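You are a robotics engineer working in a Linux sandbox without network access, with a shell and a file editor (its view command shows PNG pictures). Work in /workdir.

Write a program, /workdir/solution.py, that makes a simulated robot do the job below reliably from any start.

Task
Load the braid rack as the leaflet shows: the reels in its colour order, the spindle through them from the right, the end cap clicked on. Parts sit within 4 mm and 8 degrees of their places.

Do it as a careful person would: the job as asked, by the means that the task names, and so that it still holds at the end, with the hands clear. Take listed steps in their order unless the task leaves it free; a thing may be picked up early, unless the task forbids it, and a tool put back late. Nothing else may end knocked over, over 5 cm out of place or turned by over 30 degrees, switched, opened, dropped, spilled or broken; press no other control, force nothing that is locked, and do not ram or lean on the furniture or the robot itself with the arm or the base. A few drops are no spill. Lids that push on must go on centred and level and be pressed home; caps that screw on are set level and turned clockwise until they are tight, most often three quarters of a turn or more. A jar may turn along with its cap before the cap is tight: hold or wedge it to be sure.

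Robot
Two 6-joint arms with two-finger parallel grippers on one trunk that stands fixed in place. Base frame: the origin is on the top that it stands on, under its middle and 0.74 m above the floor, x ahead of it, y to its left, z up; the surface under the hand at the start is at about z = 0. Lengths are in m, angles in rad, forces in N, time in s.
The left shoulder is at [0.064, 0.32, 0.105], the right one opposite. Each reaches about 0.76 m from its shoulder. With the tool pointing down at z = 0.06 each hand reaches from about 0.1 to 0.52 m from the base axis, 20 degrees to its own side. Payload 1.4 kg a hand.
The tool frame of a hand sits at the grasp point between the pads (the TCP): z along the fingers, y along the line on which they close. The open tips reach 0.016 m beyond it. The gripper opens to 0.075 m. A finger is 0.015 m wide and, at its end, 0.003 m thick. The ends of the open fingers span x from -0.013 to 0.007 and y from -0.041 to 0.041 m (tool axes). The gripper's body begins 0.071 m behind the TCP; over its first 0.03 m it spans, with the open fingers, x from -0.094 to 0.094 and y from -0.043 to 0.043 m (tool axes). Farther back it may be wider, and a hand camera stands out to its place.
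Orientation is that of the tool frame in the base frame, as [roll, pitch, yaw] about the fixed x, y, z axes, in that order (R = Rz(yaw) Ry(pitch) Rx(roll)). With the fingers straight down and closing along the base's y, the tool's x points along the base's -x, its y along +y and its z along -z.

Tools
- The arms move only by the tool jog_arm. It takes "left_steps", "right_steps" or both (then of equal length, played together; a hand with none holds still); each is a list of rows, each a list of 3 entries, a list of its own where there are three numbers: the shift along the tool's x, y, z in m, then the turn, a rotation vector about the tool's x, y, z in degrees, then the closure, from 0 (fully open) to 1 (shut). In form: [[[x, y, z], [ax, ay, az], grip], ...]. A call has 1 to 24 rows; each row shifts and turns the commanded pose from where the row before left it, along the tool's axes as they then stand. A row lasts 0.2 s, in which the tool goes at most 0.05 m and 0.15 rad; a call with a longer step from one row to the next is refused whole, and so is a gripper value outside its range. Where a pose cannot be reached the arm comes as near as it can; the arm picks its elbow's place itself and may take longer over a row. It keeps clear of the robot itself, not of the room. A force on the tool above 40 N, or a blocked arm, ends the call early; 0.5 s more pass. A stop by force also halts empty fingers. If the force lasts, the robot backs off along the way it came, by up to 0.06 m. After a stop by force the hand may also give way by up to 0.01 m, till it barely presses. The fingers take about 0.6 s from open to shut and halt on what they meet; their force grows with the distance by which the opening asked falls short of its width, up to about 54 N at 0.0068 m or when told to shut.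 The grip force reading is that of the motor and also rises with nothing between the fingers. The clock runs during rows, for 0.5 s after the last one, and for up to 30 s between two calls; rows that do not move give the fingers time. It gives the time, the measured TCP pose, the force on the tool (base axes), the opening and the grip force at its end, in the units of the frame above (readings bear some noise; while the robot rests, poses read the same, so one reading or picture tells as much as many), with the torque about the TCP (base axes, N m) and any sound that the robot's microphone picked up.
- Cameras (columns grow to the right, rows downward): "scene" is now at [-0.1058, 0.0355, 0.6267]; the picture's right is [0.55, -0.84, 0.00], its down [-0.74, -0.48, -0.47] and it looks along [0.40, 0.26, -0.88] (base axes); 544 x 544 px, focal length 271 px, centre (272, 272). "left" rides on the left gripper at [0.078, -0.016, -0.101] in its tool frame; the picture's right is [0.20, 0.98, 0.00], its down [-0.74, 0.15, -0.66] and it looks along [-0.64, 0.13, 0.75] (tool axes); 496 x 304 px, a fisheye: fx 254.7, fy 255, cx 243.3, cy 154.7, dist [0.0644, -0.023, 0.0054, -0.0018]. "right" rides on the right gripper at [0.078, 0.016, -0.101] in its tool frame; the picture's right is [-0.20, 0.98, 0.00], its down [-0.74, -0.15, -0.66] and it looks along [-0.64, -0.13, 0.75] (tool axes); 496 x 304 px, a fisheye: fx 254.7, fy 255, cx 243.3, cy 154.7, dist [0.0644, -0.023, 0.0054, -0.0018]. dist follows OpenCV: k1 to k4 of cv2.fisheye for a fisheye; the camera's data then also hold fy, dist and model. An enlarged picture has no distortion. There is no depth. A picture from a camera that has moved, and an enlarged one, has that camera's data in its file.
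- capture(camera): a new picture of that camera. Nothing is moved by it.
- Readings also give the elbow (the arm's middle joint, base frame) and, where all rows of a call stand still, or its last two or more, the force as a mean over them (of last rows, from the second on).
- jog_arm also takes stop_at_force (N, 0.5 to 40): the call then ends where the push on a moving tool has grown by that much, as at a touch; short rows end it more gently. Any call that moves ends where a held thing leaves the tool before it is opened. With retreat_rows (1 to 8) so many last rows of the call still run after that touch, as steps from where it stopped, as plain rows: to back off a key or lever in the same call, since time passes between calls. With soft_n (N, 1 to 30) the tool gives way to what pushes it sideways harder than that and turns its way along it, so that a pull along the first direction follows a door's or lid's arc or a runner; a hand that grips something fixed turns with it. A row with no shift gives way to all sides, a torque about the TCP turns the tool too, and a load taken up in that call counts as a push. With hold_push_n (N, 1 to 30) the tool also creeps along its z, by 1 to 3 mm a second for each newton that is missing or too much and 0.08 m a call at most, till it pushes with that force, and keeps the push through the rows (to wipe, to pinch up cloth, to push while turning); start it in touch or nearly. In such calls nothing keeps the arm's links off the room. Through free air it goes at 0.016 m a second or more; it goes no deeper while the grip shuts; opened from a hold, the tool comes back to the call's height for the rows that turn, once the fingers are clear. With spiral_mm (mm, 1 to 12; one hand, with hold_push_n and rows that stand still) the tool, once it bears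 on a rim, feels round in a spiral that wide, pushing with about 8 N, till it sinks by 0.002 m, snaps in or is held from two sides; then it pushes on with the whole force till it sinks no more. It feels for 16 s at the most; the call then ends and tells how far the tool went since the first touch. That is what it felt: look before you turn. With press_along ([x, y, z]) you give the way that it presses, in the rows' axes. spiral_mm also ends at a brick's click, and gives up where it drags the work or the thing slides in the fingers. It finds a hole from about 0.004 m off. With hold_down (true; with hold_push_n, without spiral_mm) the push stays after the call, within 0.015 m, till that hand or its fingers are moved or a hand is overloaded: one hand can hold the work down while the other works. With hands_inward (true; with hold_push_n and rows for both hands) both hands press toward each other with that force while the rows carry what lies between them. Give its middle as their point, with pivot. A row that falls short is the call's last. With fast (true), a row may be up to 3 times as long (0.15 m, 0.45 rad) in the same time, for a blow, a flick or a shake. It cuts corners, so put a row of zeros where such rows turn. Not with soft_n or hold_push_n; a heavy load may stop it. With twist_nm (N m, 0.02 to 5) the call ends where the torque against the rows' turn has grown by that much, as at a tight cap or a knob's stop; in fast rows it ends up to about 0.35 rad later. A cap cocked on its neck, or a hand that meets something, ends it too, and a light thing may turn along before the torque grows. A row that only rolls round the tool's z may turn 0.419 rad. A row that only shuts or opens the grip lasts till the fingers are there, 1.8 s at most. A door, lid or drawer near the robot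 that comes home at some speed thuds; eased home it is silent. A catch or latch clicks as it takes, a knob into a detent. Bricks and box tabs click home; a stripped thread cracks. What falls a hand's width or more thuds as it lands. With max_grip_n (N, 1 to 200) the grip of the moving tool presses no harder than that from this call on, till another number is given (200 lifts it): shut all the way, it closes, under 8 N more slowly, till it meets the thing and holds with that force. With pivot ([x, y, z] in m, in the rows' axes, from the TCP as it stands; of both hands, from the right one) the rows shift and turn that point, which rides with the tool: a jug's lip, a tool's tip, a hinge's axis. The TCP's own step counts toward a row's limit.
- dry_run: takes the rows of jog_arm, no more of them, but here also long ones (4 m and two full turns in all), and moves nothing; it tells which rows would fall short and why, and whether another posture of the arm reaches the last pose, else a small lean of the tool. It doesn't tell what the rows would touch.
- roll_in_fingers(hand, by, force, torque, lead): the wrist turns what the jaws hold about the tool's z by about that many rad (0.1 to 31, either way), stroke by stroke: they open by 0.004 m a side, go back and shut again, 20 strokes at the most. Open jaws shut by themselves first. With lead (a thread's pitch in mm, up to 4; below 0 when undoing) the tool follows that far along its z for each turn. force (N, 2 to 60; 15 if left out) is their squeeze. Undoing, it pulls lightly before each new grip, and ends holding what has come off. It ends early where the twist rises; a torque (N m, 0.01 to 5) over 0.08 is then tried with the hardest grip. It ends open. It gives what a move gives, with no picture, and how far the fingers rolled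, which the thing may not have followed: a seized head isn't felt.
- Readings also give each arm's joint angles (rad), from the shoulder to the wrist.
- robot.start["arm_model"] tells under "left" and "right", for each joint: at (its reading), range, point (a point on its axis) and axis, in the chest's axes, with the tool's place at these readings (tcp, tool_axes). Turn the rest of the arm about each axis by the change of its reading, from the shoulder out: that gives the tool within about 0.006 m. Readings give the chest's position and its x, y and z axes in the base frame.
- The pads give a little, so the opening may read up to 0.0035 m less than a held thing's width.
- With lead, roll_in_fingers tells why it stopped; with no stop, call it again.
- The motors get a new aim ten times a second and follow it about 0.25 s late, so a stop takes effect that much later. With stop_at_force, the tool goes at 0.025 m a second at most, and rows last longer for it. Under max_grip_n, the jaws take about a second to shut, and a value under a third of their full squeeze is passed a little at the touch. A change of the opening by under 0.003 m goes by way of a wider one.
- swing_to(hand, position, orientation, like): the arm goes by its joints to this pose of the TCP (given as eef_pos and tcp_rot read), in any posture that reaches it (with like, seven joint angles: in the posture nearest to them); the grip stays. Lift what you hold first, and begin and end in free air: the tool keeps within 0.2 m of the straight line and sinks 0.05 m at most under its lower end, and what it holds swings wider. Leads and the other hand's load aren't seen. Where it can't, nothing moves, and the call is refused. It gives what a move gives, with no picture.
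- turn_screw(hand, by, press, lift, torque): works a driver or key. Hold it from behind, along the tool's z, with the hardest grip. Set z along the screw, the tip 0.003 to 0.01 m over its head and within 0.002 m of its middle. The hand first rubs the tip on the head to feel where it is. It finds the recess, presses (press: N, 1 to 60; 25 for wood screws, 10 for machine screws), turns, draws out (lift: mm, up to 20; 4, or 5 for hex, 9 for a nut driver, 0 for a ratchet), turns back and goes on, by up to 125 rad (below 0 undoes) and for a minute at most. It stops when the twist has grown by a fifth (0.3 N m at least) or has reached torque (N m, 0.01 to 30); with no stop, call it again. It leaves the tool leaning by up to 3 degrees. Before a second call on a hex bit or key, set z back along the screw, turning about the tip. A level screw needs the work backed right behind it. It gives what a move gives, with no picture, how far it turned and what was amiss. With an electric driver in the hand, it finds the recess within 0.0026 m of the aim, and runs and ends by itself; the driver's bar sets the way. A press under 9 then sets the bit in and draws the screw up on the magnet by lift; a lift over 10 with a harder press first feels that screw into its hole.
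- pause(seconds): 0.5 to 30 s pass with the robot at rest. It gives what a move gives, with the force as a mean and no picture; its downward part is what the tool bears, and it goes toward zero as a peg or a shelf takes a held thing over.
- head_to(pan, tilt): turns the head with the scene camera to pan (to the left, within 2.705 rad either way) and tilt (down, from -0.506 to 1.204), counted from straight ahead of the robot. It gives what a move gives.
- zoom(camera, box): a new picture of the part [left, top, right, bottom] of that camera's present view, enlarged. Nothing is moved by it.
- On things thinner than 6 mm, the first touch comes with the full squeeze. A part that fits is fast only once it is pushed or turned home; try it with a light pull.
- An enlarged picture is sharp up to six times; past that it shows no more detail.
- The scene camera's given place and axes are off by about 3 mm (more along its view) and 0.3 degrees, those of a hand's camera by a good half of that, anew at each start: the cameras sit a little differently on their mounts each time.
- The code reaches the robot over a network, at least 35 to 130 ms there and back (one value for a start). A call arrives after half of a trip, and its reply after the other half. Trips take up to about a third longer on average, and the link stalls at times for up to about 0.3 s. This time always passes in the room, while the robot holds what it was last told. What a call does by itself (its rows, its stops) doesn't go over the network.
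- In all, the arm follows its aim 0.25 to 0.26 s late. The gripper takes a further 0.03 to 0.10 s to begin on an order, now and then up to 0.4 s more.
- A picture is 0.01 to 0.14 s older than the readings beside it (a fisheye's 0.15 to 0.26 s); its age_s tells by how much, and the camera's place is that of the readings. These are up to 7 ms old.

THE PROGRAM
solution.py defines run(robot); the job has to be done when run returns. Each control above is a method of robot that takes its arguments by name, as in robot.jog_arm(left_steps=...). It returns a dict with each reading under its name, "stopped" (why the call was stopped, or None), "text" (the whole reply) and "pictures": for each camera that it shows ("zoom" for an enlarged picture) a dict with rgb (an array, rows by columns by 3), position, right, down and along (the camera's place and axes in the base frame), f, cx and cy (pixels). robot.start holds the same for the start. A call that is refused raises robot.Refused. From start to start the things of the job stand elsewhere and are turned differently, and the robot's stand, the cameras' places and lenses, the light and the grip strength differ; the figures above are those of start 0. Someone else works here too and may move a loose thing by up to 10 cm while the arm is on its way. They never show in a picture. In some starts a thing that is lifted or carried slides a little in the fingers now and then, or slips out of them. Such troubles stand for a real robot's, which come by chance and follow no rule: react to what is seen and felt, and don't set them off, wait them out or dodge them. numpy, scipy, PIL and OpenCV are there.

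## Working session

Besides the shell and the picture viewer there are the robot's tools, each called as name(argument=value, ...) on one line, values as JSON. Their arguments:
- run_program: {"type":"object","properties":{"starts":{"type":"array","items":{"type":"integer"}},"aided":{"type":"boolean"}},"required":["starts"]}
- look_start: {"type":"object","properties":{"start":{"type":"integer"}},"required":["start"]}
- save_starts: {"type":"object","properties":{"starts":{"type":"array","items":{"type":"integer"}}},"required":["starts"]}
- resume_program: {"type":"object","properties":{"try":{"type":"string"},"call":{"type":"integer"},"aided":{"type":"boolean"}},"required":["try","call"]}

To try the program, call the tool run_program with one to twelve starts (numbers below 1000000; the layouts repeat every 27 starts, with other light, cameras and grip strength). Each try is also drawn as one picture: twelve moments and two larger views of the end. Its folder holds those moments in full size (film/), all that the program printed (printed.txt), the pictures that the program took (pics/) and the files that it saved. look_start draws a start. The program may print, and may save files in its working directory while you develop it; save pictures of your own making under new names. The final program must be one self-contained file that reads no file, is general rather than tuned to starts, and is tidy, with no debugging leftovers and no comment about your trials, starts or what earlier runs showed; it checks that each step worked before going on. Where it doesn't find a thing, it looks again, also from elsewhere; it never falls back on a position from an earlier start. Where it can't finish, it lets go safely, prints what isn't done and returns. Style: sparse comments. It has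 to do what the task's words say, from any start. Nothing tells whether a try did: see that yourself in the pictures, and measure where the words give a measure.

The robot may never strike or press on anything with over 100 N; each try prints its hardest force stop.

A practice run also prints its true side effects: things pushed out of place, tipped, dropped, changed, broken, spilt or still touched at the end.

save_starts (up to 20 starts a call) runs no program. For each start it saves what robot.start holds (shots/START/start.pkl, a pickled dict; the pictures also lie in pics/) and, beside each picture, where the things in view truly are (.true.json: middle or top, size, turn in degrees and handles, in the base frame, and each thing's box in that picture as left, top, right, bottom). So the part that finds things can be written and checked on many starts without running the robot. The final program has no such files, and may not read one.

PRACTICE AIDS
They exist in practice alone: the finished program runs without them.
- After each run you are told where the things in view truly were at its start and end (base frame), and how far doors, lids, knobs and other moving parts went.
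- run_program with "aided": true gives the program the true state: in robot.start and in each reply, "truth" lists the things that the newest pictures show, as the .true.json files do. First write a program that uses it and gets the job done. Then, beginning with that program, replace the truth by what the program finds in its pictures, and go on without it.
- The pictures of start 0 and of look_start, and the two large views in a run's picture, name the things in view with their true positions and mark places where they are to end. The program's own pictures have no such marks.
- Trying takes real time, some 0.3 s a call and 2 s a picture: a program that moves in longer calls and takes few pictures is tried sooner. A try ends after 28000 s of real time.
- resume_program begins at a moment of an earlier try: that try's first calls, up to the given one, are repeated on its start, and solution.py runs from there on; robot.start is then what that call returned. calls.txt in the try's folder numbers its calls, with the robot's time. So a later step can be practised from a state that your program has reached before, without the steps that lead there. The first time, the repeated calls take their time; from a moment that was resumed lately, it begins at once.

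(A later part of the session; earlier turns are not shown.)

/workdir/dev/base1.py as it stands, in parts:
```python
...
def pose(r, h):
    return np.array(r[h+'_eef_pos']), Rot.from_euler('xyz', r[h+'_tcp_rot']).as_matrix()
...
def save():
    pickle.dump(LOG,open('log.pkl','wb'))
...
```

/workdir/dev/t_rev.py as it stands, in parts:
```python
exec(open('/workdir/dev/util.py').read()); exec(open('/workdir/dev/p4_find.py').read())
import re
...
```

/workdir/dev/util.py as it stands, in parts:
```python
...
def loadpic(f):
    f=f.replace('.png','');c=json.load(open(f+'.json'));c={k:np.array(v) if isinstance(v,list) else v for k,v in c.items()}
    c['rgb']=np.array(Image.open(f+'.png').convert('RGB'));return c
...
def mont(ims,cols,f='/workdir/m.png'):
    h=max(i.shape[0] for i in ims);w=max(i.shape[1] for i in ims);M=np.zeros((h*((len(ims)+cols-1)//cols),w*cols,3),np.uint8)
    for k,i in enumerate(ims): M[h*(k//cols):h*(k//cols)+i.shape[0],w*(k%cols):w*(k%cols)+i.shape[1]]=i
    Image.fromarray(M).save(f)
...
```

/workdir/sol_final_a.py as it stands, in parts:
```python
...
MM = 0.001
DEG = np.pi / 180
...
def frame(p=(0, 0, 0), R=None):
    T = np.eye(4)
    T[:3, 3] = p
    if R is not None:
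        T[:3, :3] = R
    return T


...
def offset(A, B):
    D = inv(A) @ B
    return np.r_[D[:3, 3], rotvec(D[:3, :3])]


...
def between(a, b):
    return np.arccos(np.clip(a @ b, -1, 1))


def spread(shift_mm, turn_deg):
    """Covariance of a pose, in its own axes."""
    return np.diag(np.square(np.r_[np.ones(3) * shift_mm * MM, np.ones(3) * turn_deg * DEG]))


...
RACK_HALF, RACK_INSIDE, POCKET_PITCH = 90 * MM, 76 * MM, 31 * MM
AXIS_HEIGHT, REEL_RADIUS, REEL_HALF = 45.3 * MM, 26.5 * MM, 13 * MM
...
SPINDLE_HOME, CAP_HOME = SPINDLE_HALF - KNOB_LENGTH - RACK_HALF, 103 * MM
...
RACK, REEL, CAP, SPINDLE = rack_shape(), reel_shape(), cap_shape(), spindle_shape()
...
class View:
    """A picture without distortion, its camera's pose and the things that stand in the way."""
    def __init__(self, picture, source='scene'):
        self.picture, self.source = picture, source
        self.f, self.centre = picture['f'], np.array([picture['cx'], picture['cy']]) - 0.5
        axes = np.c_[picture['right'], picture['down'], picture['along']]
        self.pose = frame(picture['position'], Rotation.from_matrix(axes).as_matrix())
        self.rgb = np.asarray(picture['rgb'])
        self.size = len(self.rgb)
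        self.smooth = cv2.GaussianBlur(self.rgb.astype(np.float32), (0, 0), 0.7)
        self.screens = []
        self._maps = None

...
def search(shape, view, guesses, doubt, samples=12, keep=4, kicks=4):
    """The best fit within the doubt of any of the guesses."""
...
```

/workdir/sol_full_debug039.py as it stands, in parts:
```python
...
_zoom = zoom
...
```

run_program(starts=[300,301,302,303,304,305,306,307,308,309,310,311])

```text
start 300: the program ran to its end; ended at 575 s after 335 calls; force stops 0; side effects: none; picture: runs/042_start300/film.png
truly, at the start (base frame, m): braid reel middle [0.289, 0.475, 0.041], turned 145.0 degrees; braid reel middle [0.289, 0.64, 0.041], turned 145.0 degrees; braid reel middle [0.289, 0.42, 0.041], turned 145.0 degrees; braid reel middle [0.289, 0.585, 0.041], turned 145.0 degrees; braid reel middle [0.289, 0.53, 0.041], turned 145.0 degrees; steel spindle middle [0.154, 0.025, 0.037], turned -83.0 degrees; end cap middle [0.154, 0.45, 0.033], turned 90.0 degrees; fabric bolt middle [0.414, -0.31, 0.02], turned -89.0 degrees; braid board middle [0.239, 0.25, 0.02], turned -90.0 degrees; braid rack middle [0.259, 0.25, 0.046], turned -90.0 degrees; fabric bolt middle [0.414, 0.81, 0.02], turned -91.0 degrees
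truly, at the end (base frame, m): braid reel middle [0.26, 0.314, 0.057], turned 179.0 degrees; braid reel middle [0.26, 0.283, 0.057], turned 0.0 degrees; braid reel middle [0.26, 0.252, 0.057], turned 0.0 degrees; braid reel middle [0.26, 0.221, 0.057], turned 0.0 degrees; braid reel middle [0.26, 0.189, 0.057], turned 0.0 degrees; steel spindle middle [0.26, 0.246, 0.057], turned 180.0 degrees; end cap middle [0.261, 0.354, 0.057], turned 174.0 degrees; fabric bolt middle [0.414, -0.31, 0.02], turned -89.0 degrees; braid rack middle [0.26, 0.251, 0.046], turned -90.0 degrees; braid board middle [0.239, 0.25, 0.02], turned -90.0 degrees; braid leaflet middle [0.537, 0.36, 0.133], turned -86.0 degrees; fabric bolt middle [0.414, 0.81, 0.02], turned -91.0 degrees

start 301: the program ran to its end; ended at 595 s after 367 calls; force stops 0; side effects: none; picture: runs/042_start301/film.png
truly, at the start (base frame, m): braid reel middle [0.289, 0.475, 0.041], turned 145.0 degrees; braid reel middle [0.289, 0.64, 0.041], turned 145.0 degrees; braid reel middle [0.289, 0.42, 0.041], turned 145.0 degrees; braid reel middle [0.289, 0.585, 0.041], turned 145.0 degrees; braid reel middle [0.289, 0.53, 0.041], turned 145.0 degrees; steel spindle middle [0.154, 0.025, 0.037], turned -83.0 degrees; end cap middle [0.154, 0.45, 0.033], turned 90.0 degrees; fabric bolt middle [0.414, -0.31, 0.02], turned -89.0 degrees; braid board middle [0.239, 0.25, 0.02], turned -90.0 degrees; braid rack middle [0.259, 0.25, 0.046], turned -90.0 degrees; braid leaflet middle [0.529, 0.125, 0.133], turned -85.0 degrees; fabric bolt middle [0.414, 0.81, 0.02], turned -91.0 degrees
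truly, at the end (base frame, m): braid reel middle [0.259, 0.314, 0.057], turned 0.0 degrees; braid reel middle [0.259, 0.283, 0.057], turned -180.0 degrees; braid reel middle [0.259, 0.252, 0.057], turned -180.0 degrees; braid reel middle [0.26, 0.22, 0.057], turned -180.0 degrees; braid reel middle [0.26, 0.19, 0.057], turned -180.0 degrees; steel spindle middle [0.26, 0.245, 0.057], turned -180.0 degrees; end cap middle [0.26, 0.354, 0.057], turned 180.0 degrees; fabric bolt middle [0.414, -0.31, 0.02], turned -89.0 degrees; braid rack middle [0.259, 0.251, 0.046], turned -90.0 degrees; braid board middle [0.239, 0.25, 0.02], turned -90.0 degrees; fabric bolt middle [0.414, 0.81, 0.02], turned -91.0 degrees

start 302: the program ran to its end; ended at 616 s after 365 calls; force stops 0; side effects: none; picture: runs/042_start302/film.png
truly, at the start (base frame, m): braid reel middle [0.289, 0.475, 0.041], turned 145.0 degrees; braid reel middle [0.289, 0.64, 0.041], turned 145.0 degrees; braid reel middle [0.289, 0.42, 0.041], turned 145.0 degrees; braid reel middle [0.289, 0.585, 0.041], turned 145.0 degrees; braid reel middle [0.289, 0.53, 0.041], turned 145.0 degrees; steel spindle middle [0.154, 0.025, 0.037], turned -83.0 degrees; end cap middle [0.154, 0.45, 0.033], turned 90.0 degrees; fabric bolt middle [0.414, -0.31, 0.02], turned -89.0 degrees; braid board middle [0.239, 0.25, 0.02], turned -90.0 degrees; braid rack middle [0.259, 0.25, 0.046], turned -90.0 degrees; fabric bolt middle [0.414, 0.81, 0.02], turned -91.0 degrees
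truly, at the end (base frame, m): braid reel middle [0.259, 0.314, 0.057], turned -180.0 degrees; braid reel middle [0.259, 0.282, 0.057], turned 0.0 degrees; braid reel middle [0.259, 0.252, 0.057], turned 0.0 degrees; braid reel middle [0.259, 0.22, 0.057], turned 0.0 degrees; braid reel middle [0.259, 0.189, 0.057], turned -180.0 degrees; steel spindle middle [0.26, 0.245, 0.057], turned 180.0 degrees; end cap middle [0.26, 0.354, 0.057], turned 167.0 degrees; fabric bolt middle [0.414, -0.31, 0.02], turned -89.0 degrees; braid rack middle [0.259, 0.251, 0.046], turned -90.0 degrees; braid board middle [0.239, 0.25, 0.02], turned -90.0 degrees; braid leaflet middle [0.533, 0.252, 0.133], turned -81.0 degrees; fabric bolt middle [0.414, 0.81, 0.02], turned -91.0 degrees

start 303: the program ran to its end; ended at 596 s after 365 calls; force stops 0; side effects: none; picture: runs/042_start303/film.png
truly, at the start (base frame, m): braid reel middle [0.289, 0.475, 0.041], turned 145.0 degrees; braid reel middle [0.289, 0.64, 0.041], turned 145.0 degrees; braid reel middle [0.289, 0.42, 0.041], turned 145.0 degrees; braid reel middle [0.289, 0.585, 0.041], turned 145.0 degrees; braid reel middle [0.289, 0.53, 0.041], turned 145.0 degrees; steel spindle middle [0.154, 0.025, 0.037], turned -83.0 degrees; end cap middle [0.154, 0.45, 0.033], turned 90.0 degrees; fabric bolt middle [0.414, -0.31, 0.02], turned -89.0 degrees; fabric bolt middle [0.414, 0.81, 0.02], turned -91.0 degrees; braid board middle [0.239, 0.25, 0.02], turned -90.0 degrees; braid rack middle [0.259, 0.25, 0.046], turned -90.0 degrees
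truly, at the end (base frame, m): braid reel middle [0.259, 0.313, 0.057], turned 0.0 degrees; braid reel middle [0.259, 0.282, 0.057], turned 0.0 degrees; braid reel middle [0.259, 0.252, 0.057], turned 0.0 degrees; braid reel middle [0.259, 0.219, 0.057], turned -180.0 degrees; braid reel middle [0.259, 0.189, 0.057], turned 0.0 degrees; steel spindle middle [0.259, 0.245, 0.057], turned -180.0 degrees; end cap middle [0.259, 0.353, 0.057], turned 179.0 degrees; fabric bolt middle [0.414, -0.31, 0.02], turned -89.0 degrees; braid rack middle [0.259, 0.251, 0.046], turned -90.0 degrees; braid board middle [0.239, 0.25, 0.02], turned -90.0 degrees; fabric bolt middle [0.414, 0.81, 0.02], turned -91.0 degrees; braid leaflet middle [0.522, 0.231, 0.133], turned -91.0 degrees

start 304: the program ran to its end; ended at 576 s after 350 calls; force stops 0; side effects: none; picture: runs/042_start304/film.png
truly, at the start (base frame, m): braid reel middle [0.289, 0.475, 0.041], turned 145.0 degrees; braid reel middle [0.289, 0.64, 0.041], turned 145.0 degrees; braid reel middle [0.289, 0.42, 0.041], turned 145.0 degrees; braid reel middle [0.289, 0.585, 0.041], turned 145.0 degrees; braid reel middle [0.289, 0.53, 0.041], turned 145.0 degrees; steel spindle middle [0.154, 0.025, 0.037], turned -83.0 degrees; end cap middle [0.154, 0.45, 0.033], turned 90.0 degrees; fabric bolt middle [0.414, -0.31, 0.02], turned -89.0 degrees; fabric bolt middle [0.414, 0.81, 0.02], turned -91.0 degrees; braid board middle [0.239, 0.25, 0.02], turned -90.0 degrees; braid rack middle [0.259, 0.25, 0.046], turned -90.0 degrees
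truly, at the end (base frame, m): braid reel middle [0.259, 0.313, 0.057], turned 0.0 degrees; braid reel middle [0.259, 0.282, 0.057], turned -173.0 degrees; braid reel middle [0.259, 0.251, 0.057], turned -180.0 degrees; braid reel middle [0.259, 0.219, 0.057], turned -180.0 degrees; braid reel middle [0.259, 0.188, 0.057], turned 0.0 degrees; steel spindle middle [0.26, 0.245, 0.057], turned 180.0 degrees; end cap middle [0.26, 0.354, 0.057], turned 2.0 degrees; fabric bolt middle [0.414, -0.31, 0.02], turned -89.0 degrees; braid rack middle [0.259, 0.25, 0.046], turned -90.0 degrees; braid board middle [0.239, 0.25, 0.02], turned -90.0 degrees; braid leaflet middle [0.537, 0.346, 0.133], turned -90.0 degrees; fabric bolt middle [0.414, 0.81, 0.02], turned -91.0 degrees

start 305: the program ran to its end; ended at 577 s after 356 calls; force stops 0; side effects: none; picture: runs/042_start305/film.png
truly, at the start (base frame, m): braid reel middle [0.289, 0.475, 0.041], turned 145.0 degrees; braid reel middle [0.289, 0.64, 0.041], turned 145.0 degrees; braid reel middle [0.289, 0.42, 0.041], turned 145.0 degrees; braid reel middle [0.289, 0.585, 0.041], turned 145.0 degrees; braid reel middle [0.289, 0.53, 0.041], turned 145.0 degrees; steel spindle middle [0.154, 0.025, 0.037], turned -83.0 degrees; end cap middle [0.154, 0.45, 0.033], turned 90.0 degrees; fabric bolt middle [0.414, -0.31, 0.02], turned -89.0 degrees; fabric bolt middle [0.414, 0.81, 0.02], turned -91.0 degrees; braid board middle [0.239, 0.25, 0.02], turned -90.0 degrees; braid rack middle [0.259, 0.25, 0.046], turned -90.0 degrees
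truly, at the end (base frame, m): braid reel middle [0.259, 0.314, 0.057], turned -180.0 degrees; braid reel middle [0.259, 0.283, 0.057], turned 0.0 degrees; braid reel middle [0.259, 0.252, 0.057], turned -180.0 degrees; braid reel middle [0.259, 0.221, 0.057], turned 0.0 degrees; braid reel middle [0.259, 0.19, 0.057], turned 0.0 degrees; steel spindle middle [0.26, 0.246, 0.057], turned -179.0 degrees; end cap middle [0.258, 0.355, 0.057], turned 2.0 degrees; fabric bolt middle [0.414, -0.31, 0.02], turned -89.0 degrees; braid rack middle [0.259, 0.251, 0.046], turned -90.0 degrees; braid board middle [0.239, 0.25, 0.02], turned -90.0 degrees; braid leaflet middle [0.52, 0.266, 0.133], turned -80.0 degrees; fabric bolt middle [0.414, 0.81, 0.02], turned -91.0 degrees

start 306: the program ran to its end; ended at 556 s after 345 calls; force stops 0; side effects: none; picture: runs/042_start306/film.png
truly, at the start (base frame, m): braid reel middle [0.289, 0.475, 0.041], turned 145.0 degrees; braid reel middle [0.289, 0.64, 0.041], turned 145.0 degrees; braid reel middle [0.289, 0.42, 0.041], turned 145.0 degrees; braid reel middle [0.289, 0.585, 0.041], turned 145.0 degrees; braid reel middle [0.289, 0.53, 0.041], turned 145.0 degrees; steel spindle middle [0.154, 0.025, 0.037], turned -83.0 degrees; end cap middle [0.154, 0.45, 0.033], turned 90.0 degrees; fabric bolt middle [0.414, -0.31, 0.02], turned -89.0 degrees; braid board middle [0.239, 0.25, 0.02], turned -90.0 degrees; braid rack middle [0.259, 0.25, 0.046], turned -90.0 degrees; fabric bolt middle [0.414, 0.81, 0.02], turned -91.0 degrees
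truly, at the end (base frame, m): braid reel middle [0.259, 0.314, 0.057], turned 0.0 degrees; braid reel middle [0.259, 0.282, 0.057], turned -180.0 degrees; braid reel middle [0.259, 0.252, 0.057], turned -180.0 degrees; braid reel middle [0.259, 0.22, 0.057], turned 0.0 degrees; braid reel middle [0.259, 0.188, 0.057], turned -180.0 degrees; steel spindle middle [0.26, 0.246, 0.057], turned 180.0 degrees; end cap middle [0.26, 0.354, 0.057], turned 177.0 degrees; fabric bolt middle [0.414, -0.31, 0.02], turned -89.0 degrees; braid rack middle [0.259, 0.251, 0.046], turned -90.0 degrees; braid board middle [0.239, 0.25, 0.02], turned -90.0 degrees; fabric bolt middle [0.414, 0.81, 0.02], turned -91.0 degrees; braid leaflet middle [0.539, 0.194, 0.133], turned -83.0 degrees

start 307: the program ran to its end; ended at 746 s after 441 calls; force stops 0; side effects: none; picture: runs/042_start307/film.png
truly, at the start (base frame, m): braid reel middle [0.289, 0.475, 0.041], turned 145.0 degrees; braid reel middle [0.289, 0.64, 0.041], turned 145.0 degrees; braid reel middle [0.289, 0.42, 0.041], turned 145.0 degrees; braid reel middle [0.289, 0.585, 0.041], turned 145.0 degrees; braid reel middle [0.289, 0.53, 0.041], turned 145.0 degrees; steel spindle middle [0.154, 0.025, 0.037], turned -83.0 degrees; end cap middle [0.154, 0.45, 0.033], turned 90.0 degrees; fabric bolt middle [0.414, -0.31, 0.02], turned -89.0 degrees; fabric bolt middle [0.414, 0.81, 0.02], turned -91.0 degrees; braid board middle [0.239, 0.25, 0.02], turned -90.0 degrees; braid rack middle [0.259, 0.25, 0.046], turned -90.0 degrees
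truly, at the end (base frame, m): braid reel middle [0.259, 0.314, 0.057], turned -180.0 degrees; braid reel middle [0.26, 0.283, 0.057], turned 0.0 degrees; braid reel middle [0.26, 0.252, 0.057], turned -180.0 degrees; braid reel middle [0.26, 0.22, 0.057], turned -180.0 degrees; braid reel middle [0.26, 0.188, 0.057], turned -180.0 degrees; steel spindle middle [0.26, 0.246, 0.057], turned -179.0 degrees; end cap middle [0.259, 0.354, 0.057], turned 179.0 degrees; fabric bolt middle [0.414, -0.31, 0.02], turned -89.0 degrees; braid rack middle [0.26, 0.251, 0.046], turned -90.0 degrees; braid board middle [0.239, 0.25, 0.02], turned -90.0 degrees; braid leaflet middle [0.53, 0.282, 0.133], turned -82.0 degrees; fabric bolt middle [0.414, 0.81, 0.02], turned -91.0 degrees
Starting over with the blue reel: a move ended early: stopped in row 12 (left hand): the held thing left the tool; the commanded pose is now the measured one
Starting over with the blue reel: it lies badly
Starting over with the blue reel: a move ended early: stopped in row 20 (left hand): the held thing left the tool; the commanded pose is now the measured one
Starting over with the blue reel: it lies badly

start 308: the program ran to its end; ended at 608 s after 363 calls; force stops 0; side effects: none; picture: runs/042_start308/film.png
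truly, at the start (base frame, m): braid reel middle [0.289, 0.475, 0.041], turned 145.0 degrees; braid reel middle [0.289, 0.64, 0.041], turned 145.0 degrees; braid reel middle [0.289, 0.42, 0.041], turned 145.0 degrees; braid reel middle [0.289, 0.585, 0.041], turned 145.0 degrees; braid reel middle [0.289, 0.53, 0.041], turned 145.0 degrees; steel spindle middle [0.154, 0.025, 0.037], turned -83.0 degrees; end cap middle [0.154, 0.45, 0.033], turned 90.0 degrees; fabric bolt middle [0.414, -0.31, 0.02], turned -89.0 degrees; fabric bolt middle [0.414, 0.81, 0.02], turned -91.0 degrees; braid board middle [0.239, 0.25, 0.02], turned -90.0 degrees; braid rack middle [0.259, 0.25, 0.046], turned -90.0 degrees
truly, at the end (base frame, m): braid reel middle [0.259, 0.314, 0.057], turned -180.0 degrees; braid reel middle [0.259, 0.283, 0.057], turned 0.0 degrees; braid reel middle [0.259, 0.252, 0.057], turned -180.0 degrees; braid reel middle [0.259, 0.221, 0.057], turned 0.0 degrees; braid reel middle [0.259, 0.19, 0.057], turned -180.0 degrees; steel spindle middle [0.258, 0.246, 0.057], turned -180.0 degrees; end cap middle [0.258, 0.355, 0.057], turned 2.0 degrees; fabric bolt middle [0.414, -0.31, 0.02], turned -89.0 degrees; braid leaflet middle [0.486, 0.366, 0.133], turned -86.0 degrees; braid rack middle [0.259, 0.251, 0.046], turned -90.0 degrees; braid board middle [0.239, 0.25, 0.02], turned -90.0 degrees; fabric bolt middle [0.414, 0.81, 0.02], turned -91.0 degrees

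start 309: the program ran to its end; ended at 616 s after 392 calls; force stops 0; side effects: none; picture: runs/042_start309/film.png
truly, at the start (base frame, m): braid reel middle [0.289, 0.475, 0.041], turned 145.0 degrees; braid reel middle [0.289, 0.64, 0.041], turned 145.0 degrees; braid reel middle [0.289, 0.42, 0.041], turned 145.0 degrees; braid reel middle [0.289, 0.585, 0.041], turned 145.0 degrees; braid reel middle [0.289, 0.53, 0.041], turned 145.0 degrees; steel spindle middle [0.154, 0.025, 0.037], turned -83.0 degrees; end cap middle [0.154, 0.45, 0.033], turned 90.0 degrees; fabric bolt middle [0.414, -0.31, 0.02], turned -89.0 degrees; fabric bolt middle [0.414, 0.81, 0.02], turned -91.0 degrees; braid board middle [0.239, 0.25, 0.02], turned -90.0 degrees; braid rack middle [0.259, 0.25, 0.046], turned -90.0 degrees
truly, at the end (base frame, m): braid reel middle [0.259, 0.314, 0.058], turned -180.0 degrees; braid reel middle [0.26, 0.283, 0.058], turned -180.0 degrees; braid reel middle [0.259, 0.251, 0.057], turned -180.0 degrees; braid reel middle [0.26, 0.221, 0.057], turned -180.0 degrees; braid reel middle [0.26, 0.19, 0.057], turned 0.0 degrees; steel spindle middle [0.259, 0.246, 0.057], turned 180.0 degrees; end cap middle [0.26, 0.355, 0.057], turned 4.0 degrees; fabric bolt middle [0.414, -0.31, 0.02], turned -89.0 degrees; braid rack middle [0.26, 0.251, 0.046], turned -90.0 degrees; braid board middle [0.239, 0.25, 0.02], turned -90.0 degrees; fabric bolt middle [0.414, 0.81, 0.02], turned -91.0 degrees; braid leaflet middle [0.538, 0.16, 0.133], turned -89.0 degrees

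start 310: the program ran to its end; ended at 601 s after 362 calls; force stops 0; side effects: none; picture: runs/042_start310/film.png
truly, at the start (base frame, m): braid reel middle [0.289, 0.475, 0.041], turned 145.0 degrees; braid reel middle [0.289, 0.64, 0.041], turned 145.0 degrees; braid reel middle [0.289, 0.42, 0.041], turned 145.0 degrees; braid reel middle [0.289, 0.585, 0.041], turned 145.0 degrees; braid reel middle [0.289, 0.53, 0.041], turned 145.0 degrees; steel spindle middle [0.154, 0.025, 0.037], turned -83.0 degrees; end cap middle [0.154, 0.45, 0.033], turned 90.0 degrees; fabric bolt middle [0.414, -0.31, 0.02], turned -89.0 degrees; fabric bolt middle [0.414, 0.81, 0.02], turned -91.0 degrees; braid board middle [0.239, 0.25, 0.02], turned -90.0 degrees; braid rack middle [0.259, 0.25, 0.046], turned -90.0 degrees
truly, at the end (base frame, m): braid reel middle [0.26, 0.314, 0.057], turned -178.0 degrees; braid reel middle [0.26, 0.282, 0.057], turned 0.0 degrees; braid reel middle [0.26, 0.251, 0.057], turned 0.0 degrees; braid reel middle [0.26, 0.22, 0.057], turned 0.0 degrees; braid reel middle [0.26, 0.189, 0.057], turned -180.0 degrees; steel spindle middle [0.26, 0.245, 0.057], turned 180.0 degrees; end cap middle [0.261, 0.353, 0.057], turned 1.0 degrees; fabric bolt middle [0.414, -0.31, 0.02], turned -89.0 degrees; braid rack middle [0.26, 0.251, 0.046], turned -90.0 degrees; braid board middle [0.239, 0.25, 0.02], turned -90.0 degrees; braid leaflet middle [0.53, 0.332, 0.133], turned -79.0 degrees; fabric bolt middle [0.414, 0.81, 0.02], turned -91.0 degrees

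start 311: the program ran to its end; ended at 612 s after 365 calls; force stops 0; side effects: none; picture: runs/042_start311/film.png
truly, at the start (base frame, m): braid reel middle [0.289, 0.475, 0.041], turned 145.0 degrees; braid reel middle [0.289, 0.64, 0.041], turned 145.0 degrees; braid reel middle [0.289, 0.42, 0.041], turned 145.0 degrees; braid reel middle [0.289, 0.585, 0.041], turned 145.0 degrees; braid reel middle [0.289, 0.53, 0.041], turned 145.0 degrees; steel spindle middle [0.154, 0.025, 0.037], turned -83.0 degrees; end cap middle [0.154, 0.45, 0.033], turned 90.0 degrees; fabric bolt middle [0.414, -0.31, 0.02], turned -89.0 degrees; fabric bolt middle [0.414, 0.81, 0.02], turned -91.0 degrees; braid board middle [0.239, 0.25, 0.02], turned -90.0 degrees; braid rack middle [0.259, 0.25, 0.046], turned -90.0 degrees
truly, at the end (base frame, m): braid reel middle [0.259, 0.314, 0.057], turned 0.0 degrees; braid reel middle [0.259, 0.283, 0.057], turned 0.0 degrees; braid reel middle [0.259, 0.252, 0.057], turned -180.0 degrees; braid reel middle [0.259, 0.221, 0.057], turned -180.0 degrees; braid reel middle [0.259, 0.189, 0.057], turned 180.0 degrees; steel spindle middle [0.259, 0.246, 0.057], turned 180.0 degrees; end cap middle [0.26, 0.355, 0.057], turned 7.0 degrees; fabric bolt middle [0.414, -0.31, 0.02], turned -89.0 degrees; braid rack middle [0.259, 0.251, 0.046], turned -90.0 degrees; braid board middle [0.239, 0.25, 0.02], turned -90.0 degrees; braid leaflet middle [0.532, 0.301, 0.133], turned -82.0 degrees; fabric bolt middle [0.414, 0.81, 0.02], turned -91.0 degrees
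Starting over with the pink reel: a move ended early: stopped in row 6 (left hand): the held thing left the tool; the commanded pose is now the measured one
```

View /workdir/runs/042_start302/film.png

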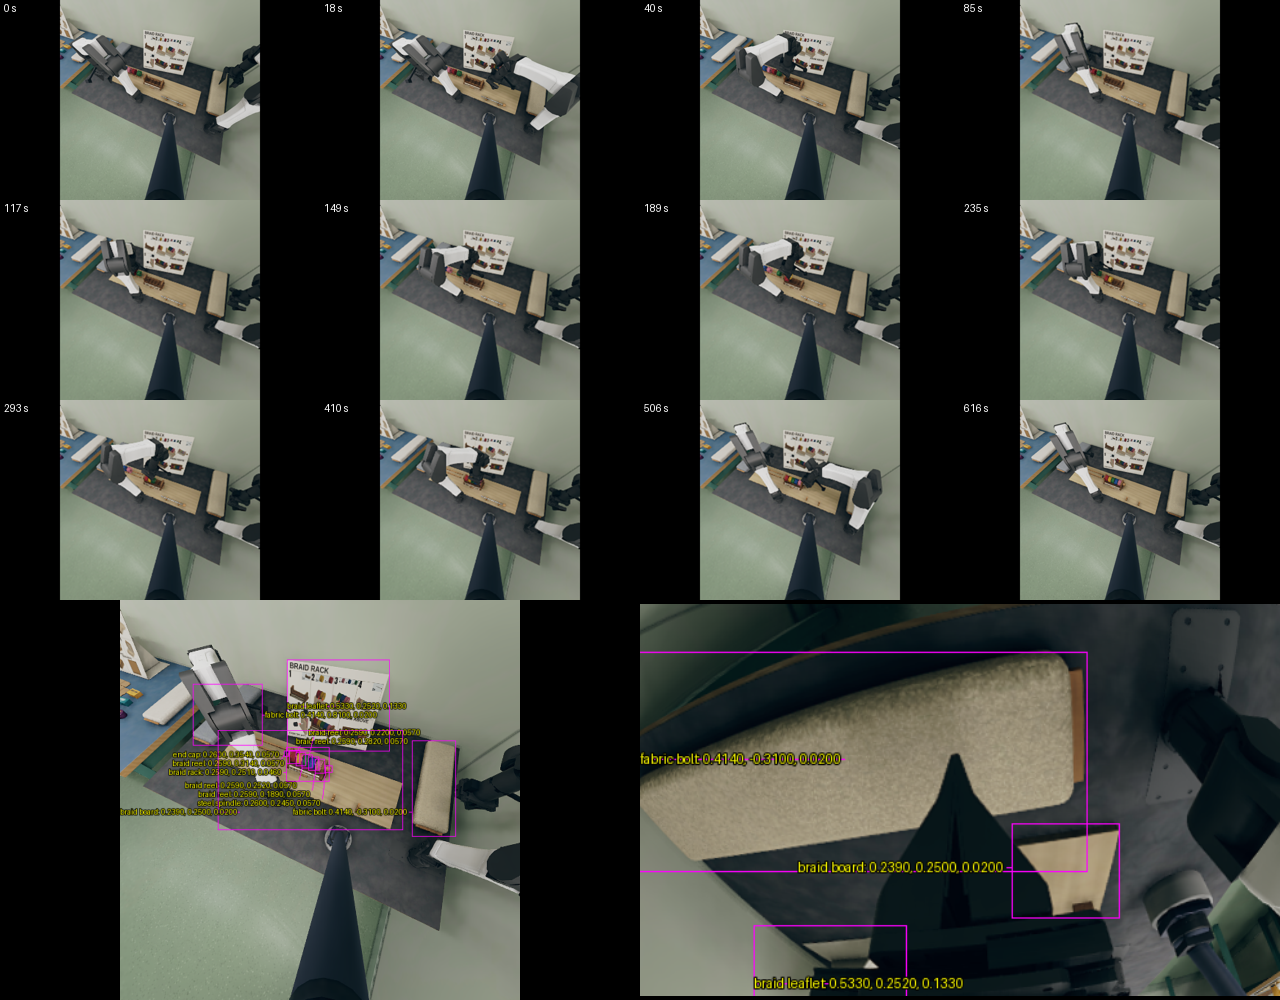

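```bash
cd /workdir; ls runs/042_start302 runs/042_start302/film; ls runs/042_start302/pics | tail -8; for d in runs/042_*; do echo "$d: $(wc -c < $d/printed.txt) $(grep -c . $d/calls.txt)"; done; tail -12 runs/042_start302/calls.txt | cut -c1-200; cat dev/util.py | head -60
```

```text
runs/042_start302:
calls.txt
film
film.png
pics
printed.txt
solution.py

runs/042_start302/film:
00_0s.png
01_18s.png
02_40s.png
03_85s.png
04_117s.png
05_149s.png
06_189s.png
07_235s.png
08_293s.png
09_410s.png
10_506s.png
11_616s.png
387_zoom.json
387_zoom.png
390_zoom.json
390_zoom.png
391_zoom.json
391_zoom.png
405_zoom.json
405_zoom.png
runs/042_start300: 0 335
runs/042_start301: 0 367
runs/042_start302: 0 365
runs/042_start303: 0 365
runs/042_start304: 0 350
runs/042_start305: 0 356
runs/042_start306: 0 345
runs/042_start307: 412 441
runs/042_start308: 0 363
runs/042_start309: 0 392
runs/042_start310: 0 362
runs/042_start311: 157 365
354 596.4 s jog_arm
355 597.6 s jog_arm
356 599.0 s jog_arm
357 601.1 s jog_arm
358 602.5 s jog_arm
359 603.7 s jog_arm
360 605.2 s jog_arm
361 605.4 s zoom
362 608.2 s jog_arm
363 612.8 s jog_arm
364 613.8 s jog_arm
365 615.5 s jog_arm
import json,pickle,glob,sys,os
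from PIL import Image
for _f in ('p1_geom','p2_vision','p3_arm'): exec(open(f'/workdir/dev/{_f}.py').read())
np.set_printoptions(precision=2,suppress=True,linewidth=180)
def loadpic(f):
    f=f.replace('.png','');c=json.load(open(f+'.json'));c={k:np.array(v) if isinstance(v,list) else v for k,v in c.items()}
    c['rgb']=np.array(Image.open(f+'.png').convert('RGB'));return c
def draw(view,items,scale=2,gamma=0.8):
    im=cv2.resize((255*(view.rgb/255.)**gamma).astype(np.uint8),None,fx=scale,fy=scale,interpolation=cv2.INTER_CUBIC)
    for shape,T in items:
        P,uv,n=view.outline(shape,T)
        if not len(P): continue
        gap,st=view.nearest_edges(uv,n,2.5)
        for u,m,g,s in zip(uv,n,gap,st):
            t=np.array([-m[1],m[0]])*1.5;a=((u-t+.5)*scale-.5)*16;b=((u+t+.5)*scale-.5)*16
            cv2.line(im,tuple(a.astype(int).tolist()),tuple(b.astype(int).tolist()),(0,255,255) if abs(g)<1 and s>.3 else (255,0,255),1,cv2.LINE_AA,4)
    return im
def mont(ims,cols,f='/workdir/m.png'):
    h=max(i.shape[0] for i in ims);w=max(i.shape[1] for i in ims);M=np.zeros((h*((len(ims)+cols-1)//cols),w*cols,3),np.uint8)
    for k,i in enumerate(ims): M[h*(k//cols):h*(k//cols)+i.shape[0],w*(k%cols):w*(k%cols)+i.shape[1]]=i
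    Image.fromarray(M).save(f)
def sx(x): return np.r_[x[:3]/MM,x[3:]/DEG]
def bundle(build,D,free,views,Ts,reaches,prior=None,sig=3.0,pose_info=None):
    D=dict(D);D0=dict(D);Ts=list(Ts);n=len(free);m=len(views)
    for reach in reaches:
        S=build(D);Sd=[build({**D,k:D[k]+0.01}) for k in free]
        rows=[];gaps=[];sts=[]
        for j,(v,T) in enumerate(zip(views,Ts)):
            J,gap,st=edge_equations(v,S,T,reach);P,uv,nm,k=v.outline(S,T);eye=apply(inv(T),v.pose[:3,3])
            A=np.zeros((len(P),n+6*m));A[:,n+6*j:n+6*j+6]=J
            for a,s in enumerate(Sd):
                Q=s.edges(eye)[0]
                if len(Q)==len(S.edges(eye)[0]): A[:,a]=((Q[k]-P)*J[:,:3]).sum(1)/0.01
            rows.append(A);gaps.append(gap);sts.append(st)
        A=np.vstack(rows);gap=np.hstack(gaps);st=np.hstack(sts);x=np.zeros(n+6*m);sp=max(.3*reach,.7)
        H0=np.diag(np.r_[[1/sig**2]*n,np.tile([1e4]*3+[200]*3 if pose_info is None else pose_info,m)])
        for _ in range(5):
            w=st/(1+((gap-A@x)/sp)**2)**2/sp**2;H=A.T@(A*w[:,None])+H0;x=np.linalg.solve(H,A.T@(w*gap))
        for a,k in enumerate(free):D[k]+=x[a]
        Ts=[nudged(T,x[n+6*j:n+6*j+6]) for j,T in enumerate(Ts)]
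    sd=np.sqrt(np.diag(np.linalg.inv(H)))
    print(' '.join(f'{k}={D[k]:.2f}({sd[a]:.2f})' for a,k in enumerate(free)))
    return D,Ts
SH=dict(rack=RACK,reel=REEL,cap=CAP,spindle=SPINDLE)
def loadfit(d,n):
    p=pickle.load(open(f'/workdir/runs/{d}/fit{n:03d}.pkl','rb'));vs=[]
    for w in p['views']:
        zs=[int(l.split()[0]) for l in open(f'/workdir/runs/{d}/calls.txt') if l.strip().endswith('zoom')];fs=sorted(glob.glob(f'/workdir/runs/{d}/pics/*_zoom.png'),key=lambda f:int(f.split('/')[-1].split('_')[0]))
        v=View(loadpic(fs[zs.index(w['call'])-len(zs)]));v=v.shrunk(w['size']/v.size);v.pose=w['pose'];v.screens=[(SH[s] if s in SH else Shape() if s is None else hand_shape(s),T,m) for s,T,m in w['screens']];vs.append(v)
    return p,vs
```

```bash
cd /workdir; cat > dev/endm.py <<'E'
import sys,glob,numpy as np,cv2
from PIL import Image
ims=[]
for d in sorted(glob.glob(f'/workdir/runs/{sys.argv[1]}_start*')):
    f=sorted(glob.glob(d+'/pics/*_zoom.png'),key=lambda f:int(f.split('/')[-1].split('_')[0]))[-1]
    im=np.array(Image.open(f).convert('RGB').resize((400,400),Image.LANCZOS)); im=(255*(im/255.)**0.7).astype(np.uint8)
    cv2.putText(im,d.split('start')[1],(5,25),0,0.8,(255,255,0),2); ims.append(im)
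while len(ims)%4: ims.append(ims[0]*0)
Image.fromarray(np.vstack([np.hstack(ims[k:k+4]) for k in range(0,len(ims),4)])).save('/workdir/m.png')
E
python3 dev/endm.py 042
```

```text
(no output)
```

View /workdir/m.png

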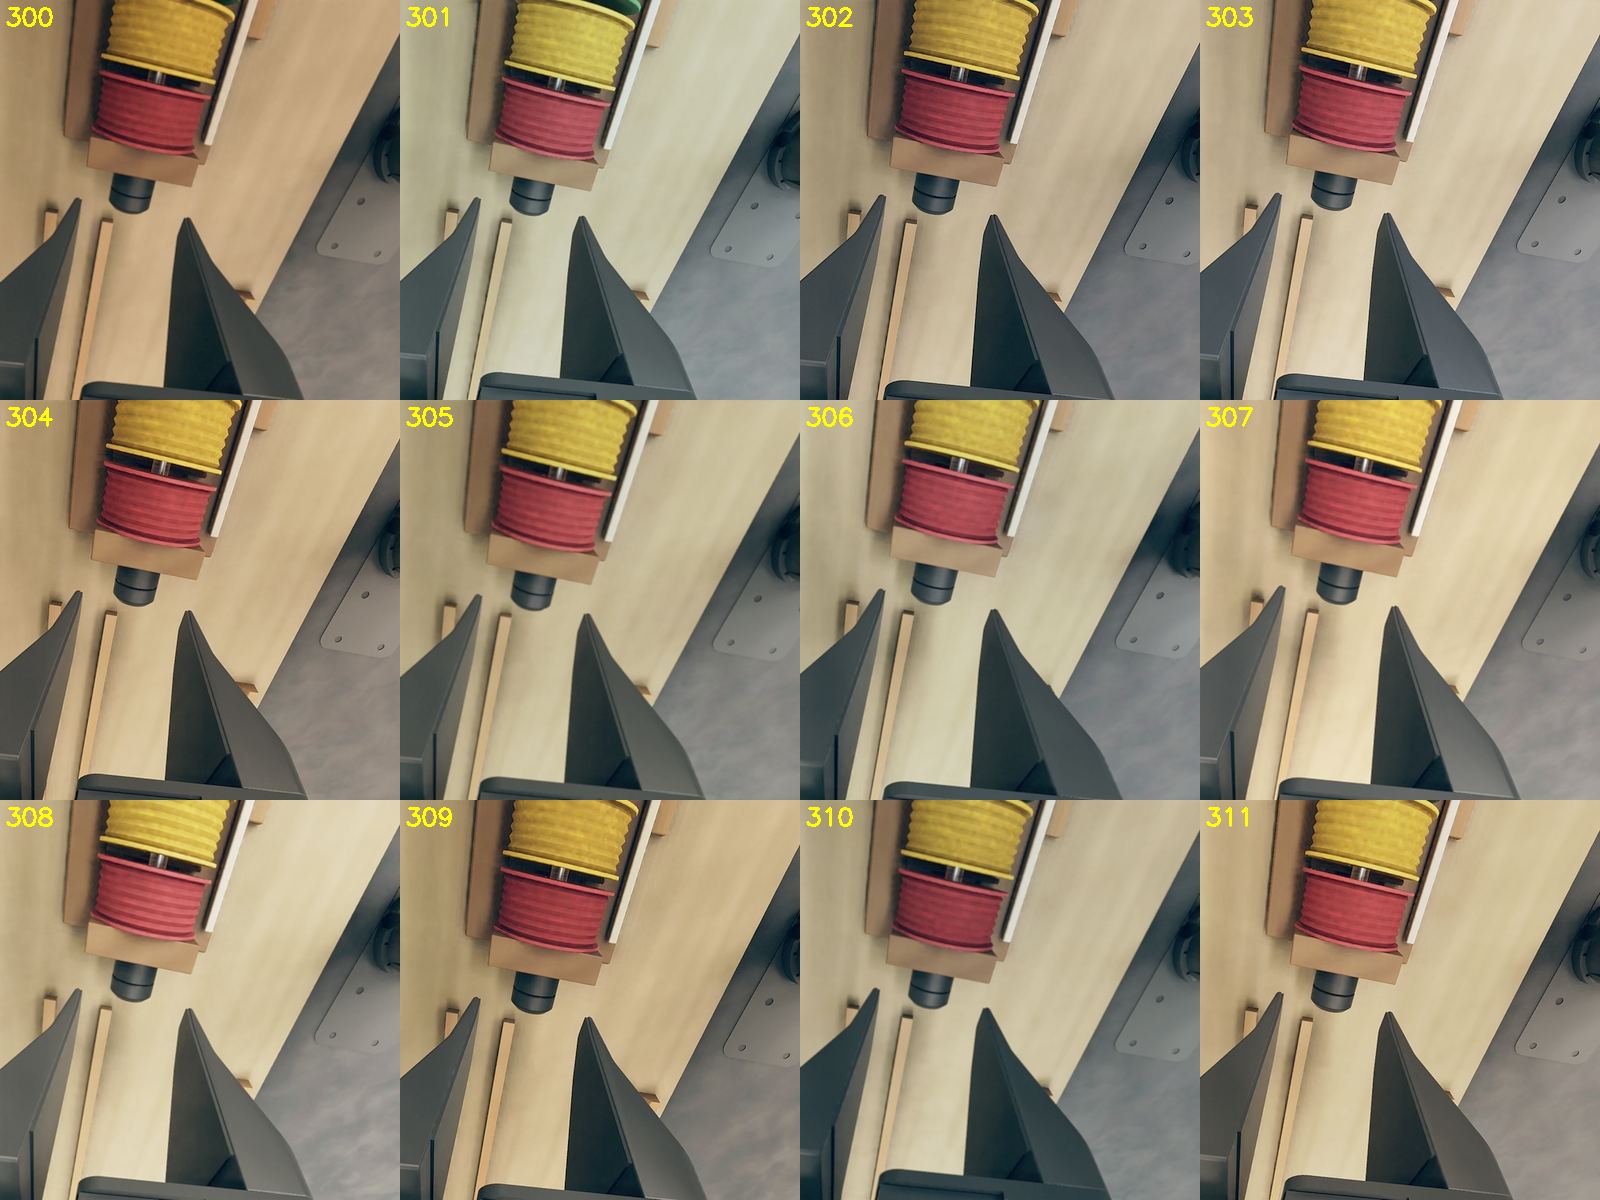

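```bash
cd /workdir; cat > dev/t_end.py <<'E'
exec(open('/workdir/dev/util.py').read())
import sys
ims=[]
for d in sorted(glob.glob(f'/workdir/runs/{sys.argv[1]}_start*')):
    fs=sorted(glob.glob(d+'/pics/*_zoom.png'),key=lambda f:int(f.split('/')[-1].split('_')[0]))
    v=View(loadpic(fs[-1])); R0=frame((.259,.25,.012))
    v.screens=[(REEL,R0@frame((0,(2-k)*POCKET_PITCH,AXIS_HEIGHT)),.5*MM) for k in range(5)]
    rack=None
    for rep in range(3):
        f=search(RACK,v,[R0 if rack is None else rack.pose],spread(10,3),*((200,20,10) if rack is None else ()))
        if rack is None or f.share>rack.share-.05: rack=f
        v.screens=[(REEL,rack.pose@frame((0,(2-k)*POCKET_PITCH,AXIS_HEIGHT)),.5*MM) for k in range(5)]
    home=rack.pose@frame((0,CAP_HOME,AXIS_HEIGHT)); v.screens=[(RACK,rack.pose,.5*MM)]
    cap=search(CAP,v,[home],spread(2,(8,.1,8)),60,10,10)
    print(d[-3:],f'rack {rack.share:.2f} cap {cap.share:.2f} off mm',offset(home,cap.pose)[:3]/MM,f'tilt {between(home[:3,1],cap.pose[:3,1])/DEG:.1f}')
    sc=[f for f in fs if np.array(json.load(open(f[:-4]+'.json'))['position'])[2]>.5]
    ims.append((sc,d))
print([ (f.split('/')[-1]) for f in ims[0][0]])
out=[]
for sc,d in ims:
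    a=[f for f in sc if int(f.split('/')[-1].split('_')[0])<12][1]; b=[f for f in sc if int(f.split('/')[-1].split('_')[0])>150][0]
    for f in (a,b):
        im=np.array(Image.open(f).convert('RGB').resize((270,270),Image.LANCZOS)); cv2.putText(im,d[-3:],(3,262),0,.6,(255,0,0),2); out.append(im)
mont(out,6)
E
python3 dev/t_end.py 042
```

```text
300 rack 0.75 cap 0.74 off mm [-0.28  0.35 -0.31] tilt 2.1
301 rack 0.61 cap 0.75 off mm [-1.38  0.6   0.99] tilt 2.6
302 rack 0.75 cap 0.90 off mm [ 1.09  0.46 -0.48] tilt 1.2
303 rack 0.76 cap 0.88 off mm [ 0.04 -0.16 -0.63] tilt 0.8
304 rack 0.76 cap 0.87 off mm [ 1.05  0.23 -0.67] tilt 0.7
305 rack 0.74 cap 0.82 off mm [-0.45  0.35 -0.56] tilt 1.2
306 rack 0.60 cap 0.72 off mm [-1.05  1.58  1.33] tilt 3.1
307 rack 0.74 cap 0.77 off mm [-0.86 -0.02 -0.57] tilt 2.4
308 rack 0.73 cap 0.85 off mm [-0.65  0.54 -0.72] tilt 0.5
309 rack 0.74 cap 0.89 off mm [ 0.43  0.52 -0.5 ] tilt 1.0
310 rack 0.74 cap 0.84 off mm [ 0.9  -0.12 -0.96] tilt 0.6
311 rack 0.65 cap 0.45 off mm [-1.17  2.85  1.38] tilt 1.0
['002_zoom.png', '003_zoom.png', '013_zoom.png', '014_zoom.png', '027_zoom.png', '028_zoom.png', '029_zoom.png', '031_zoom.png', '032_zoom.png', '034_zoom.png', '035_zoom.png', '258_zoom.png', '361_zoom.png']
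```

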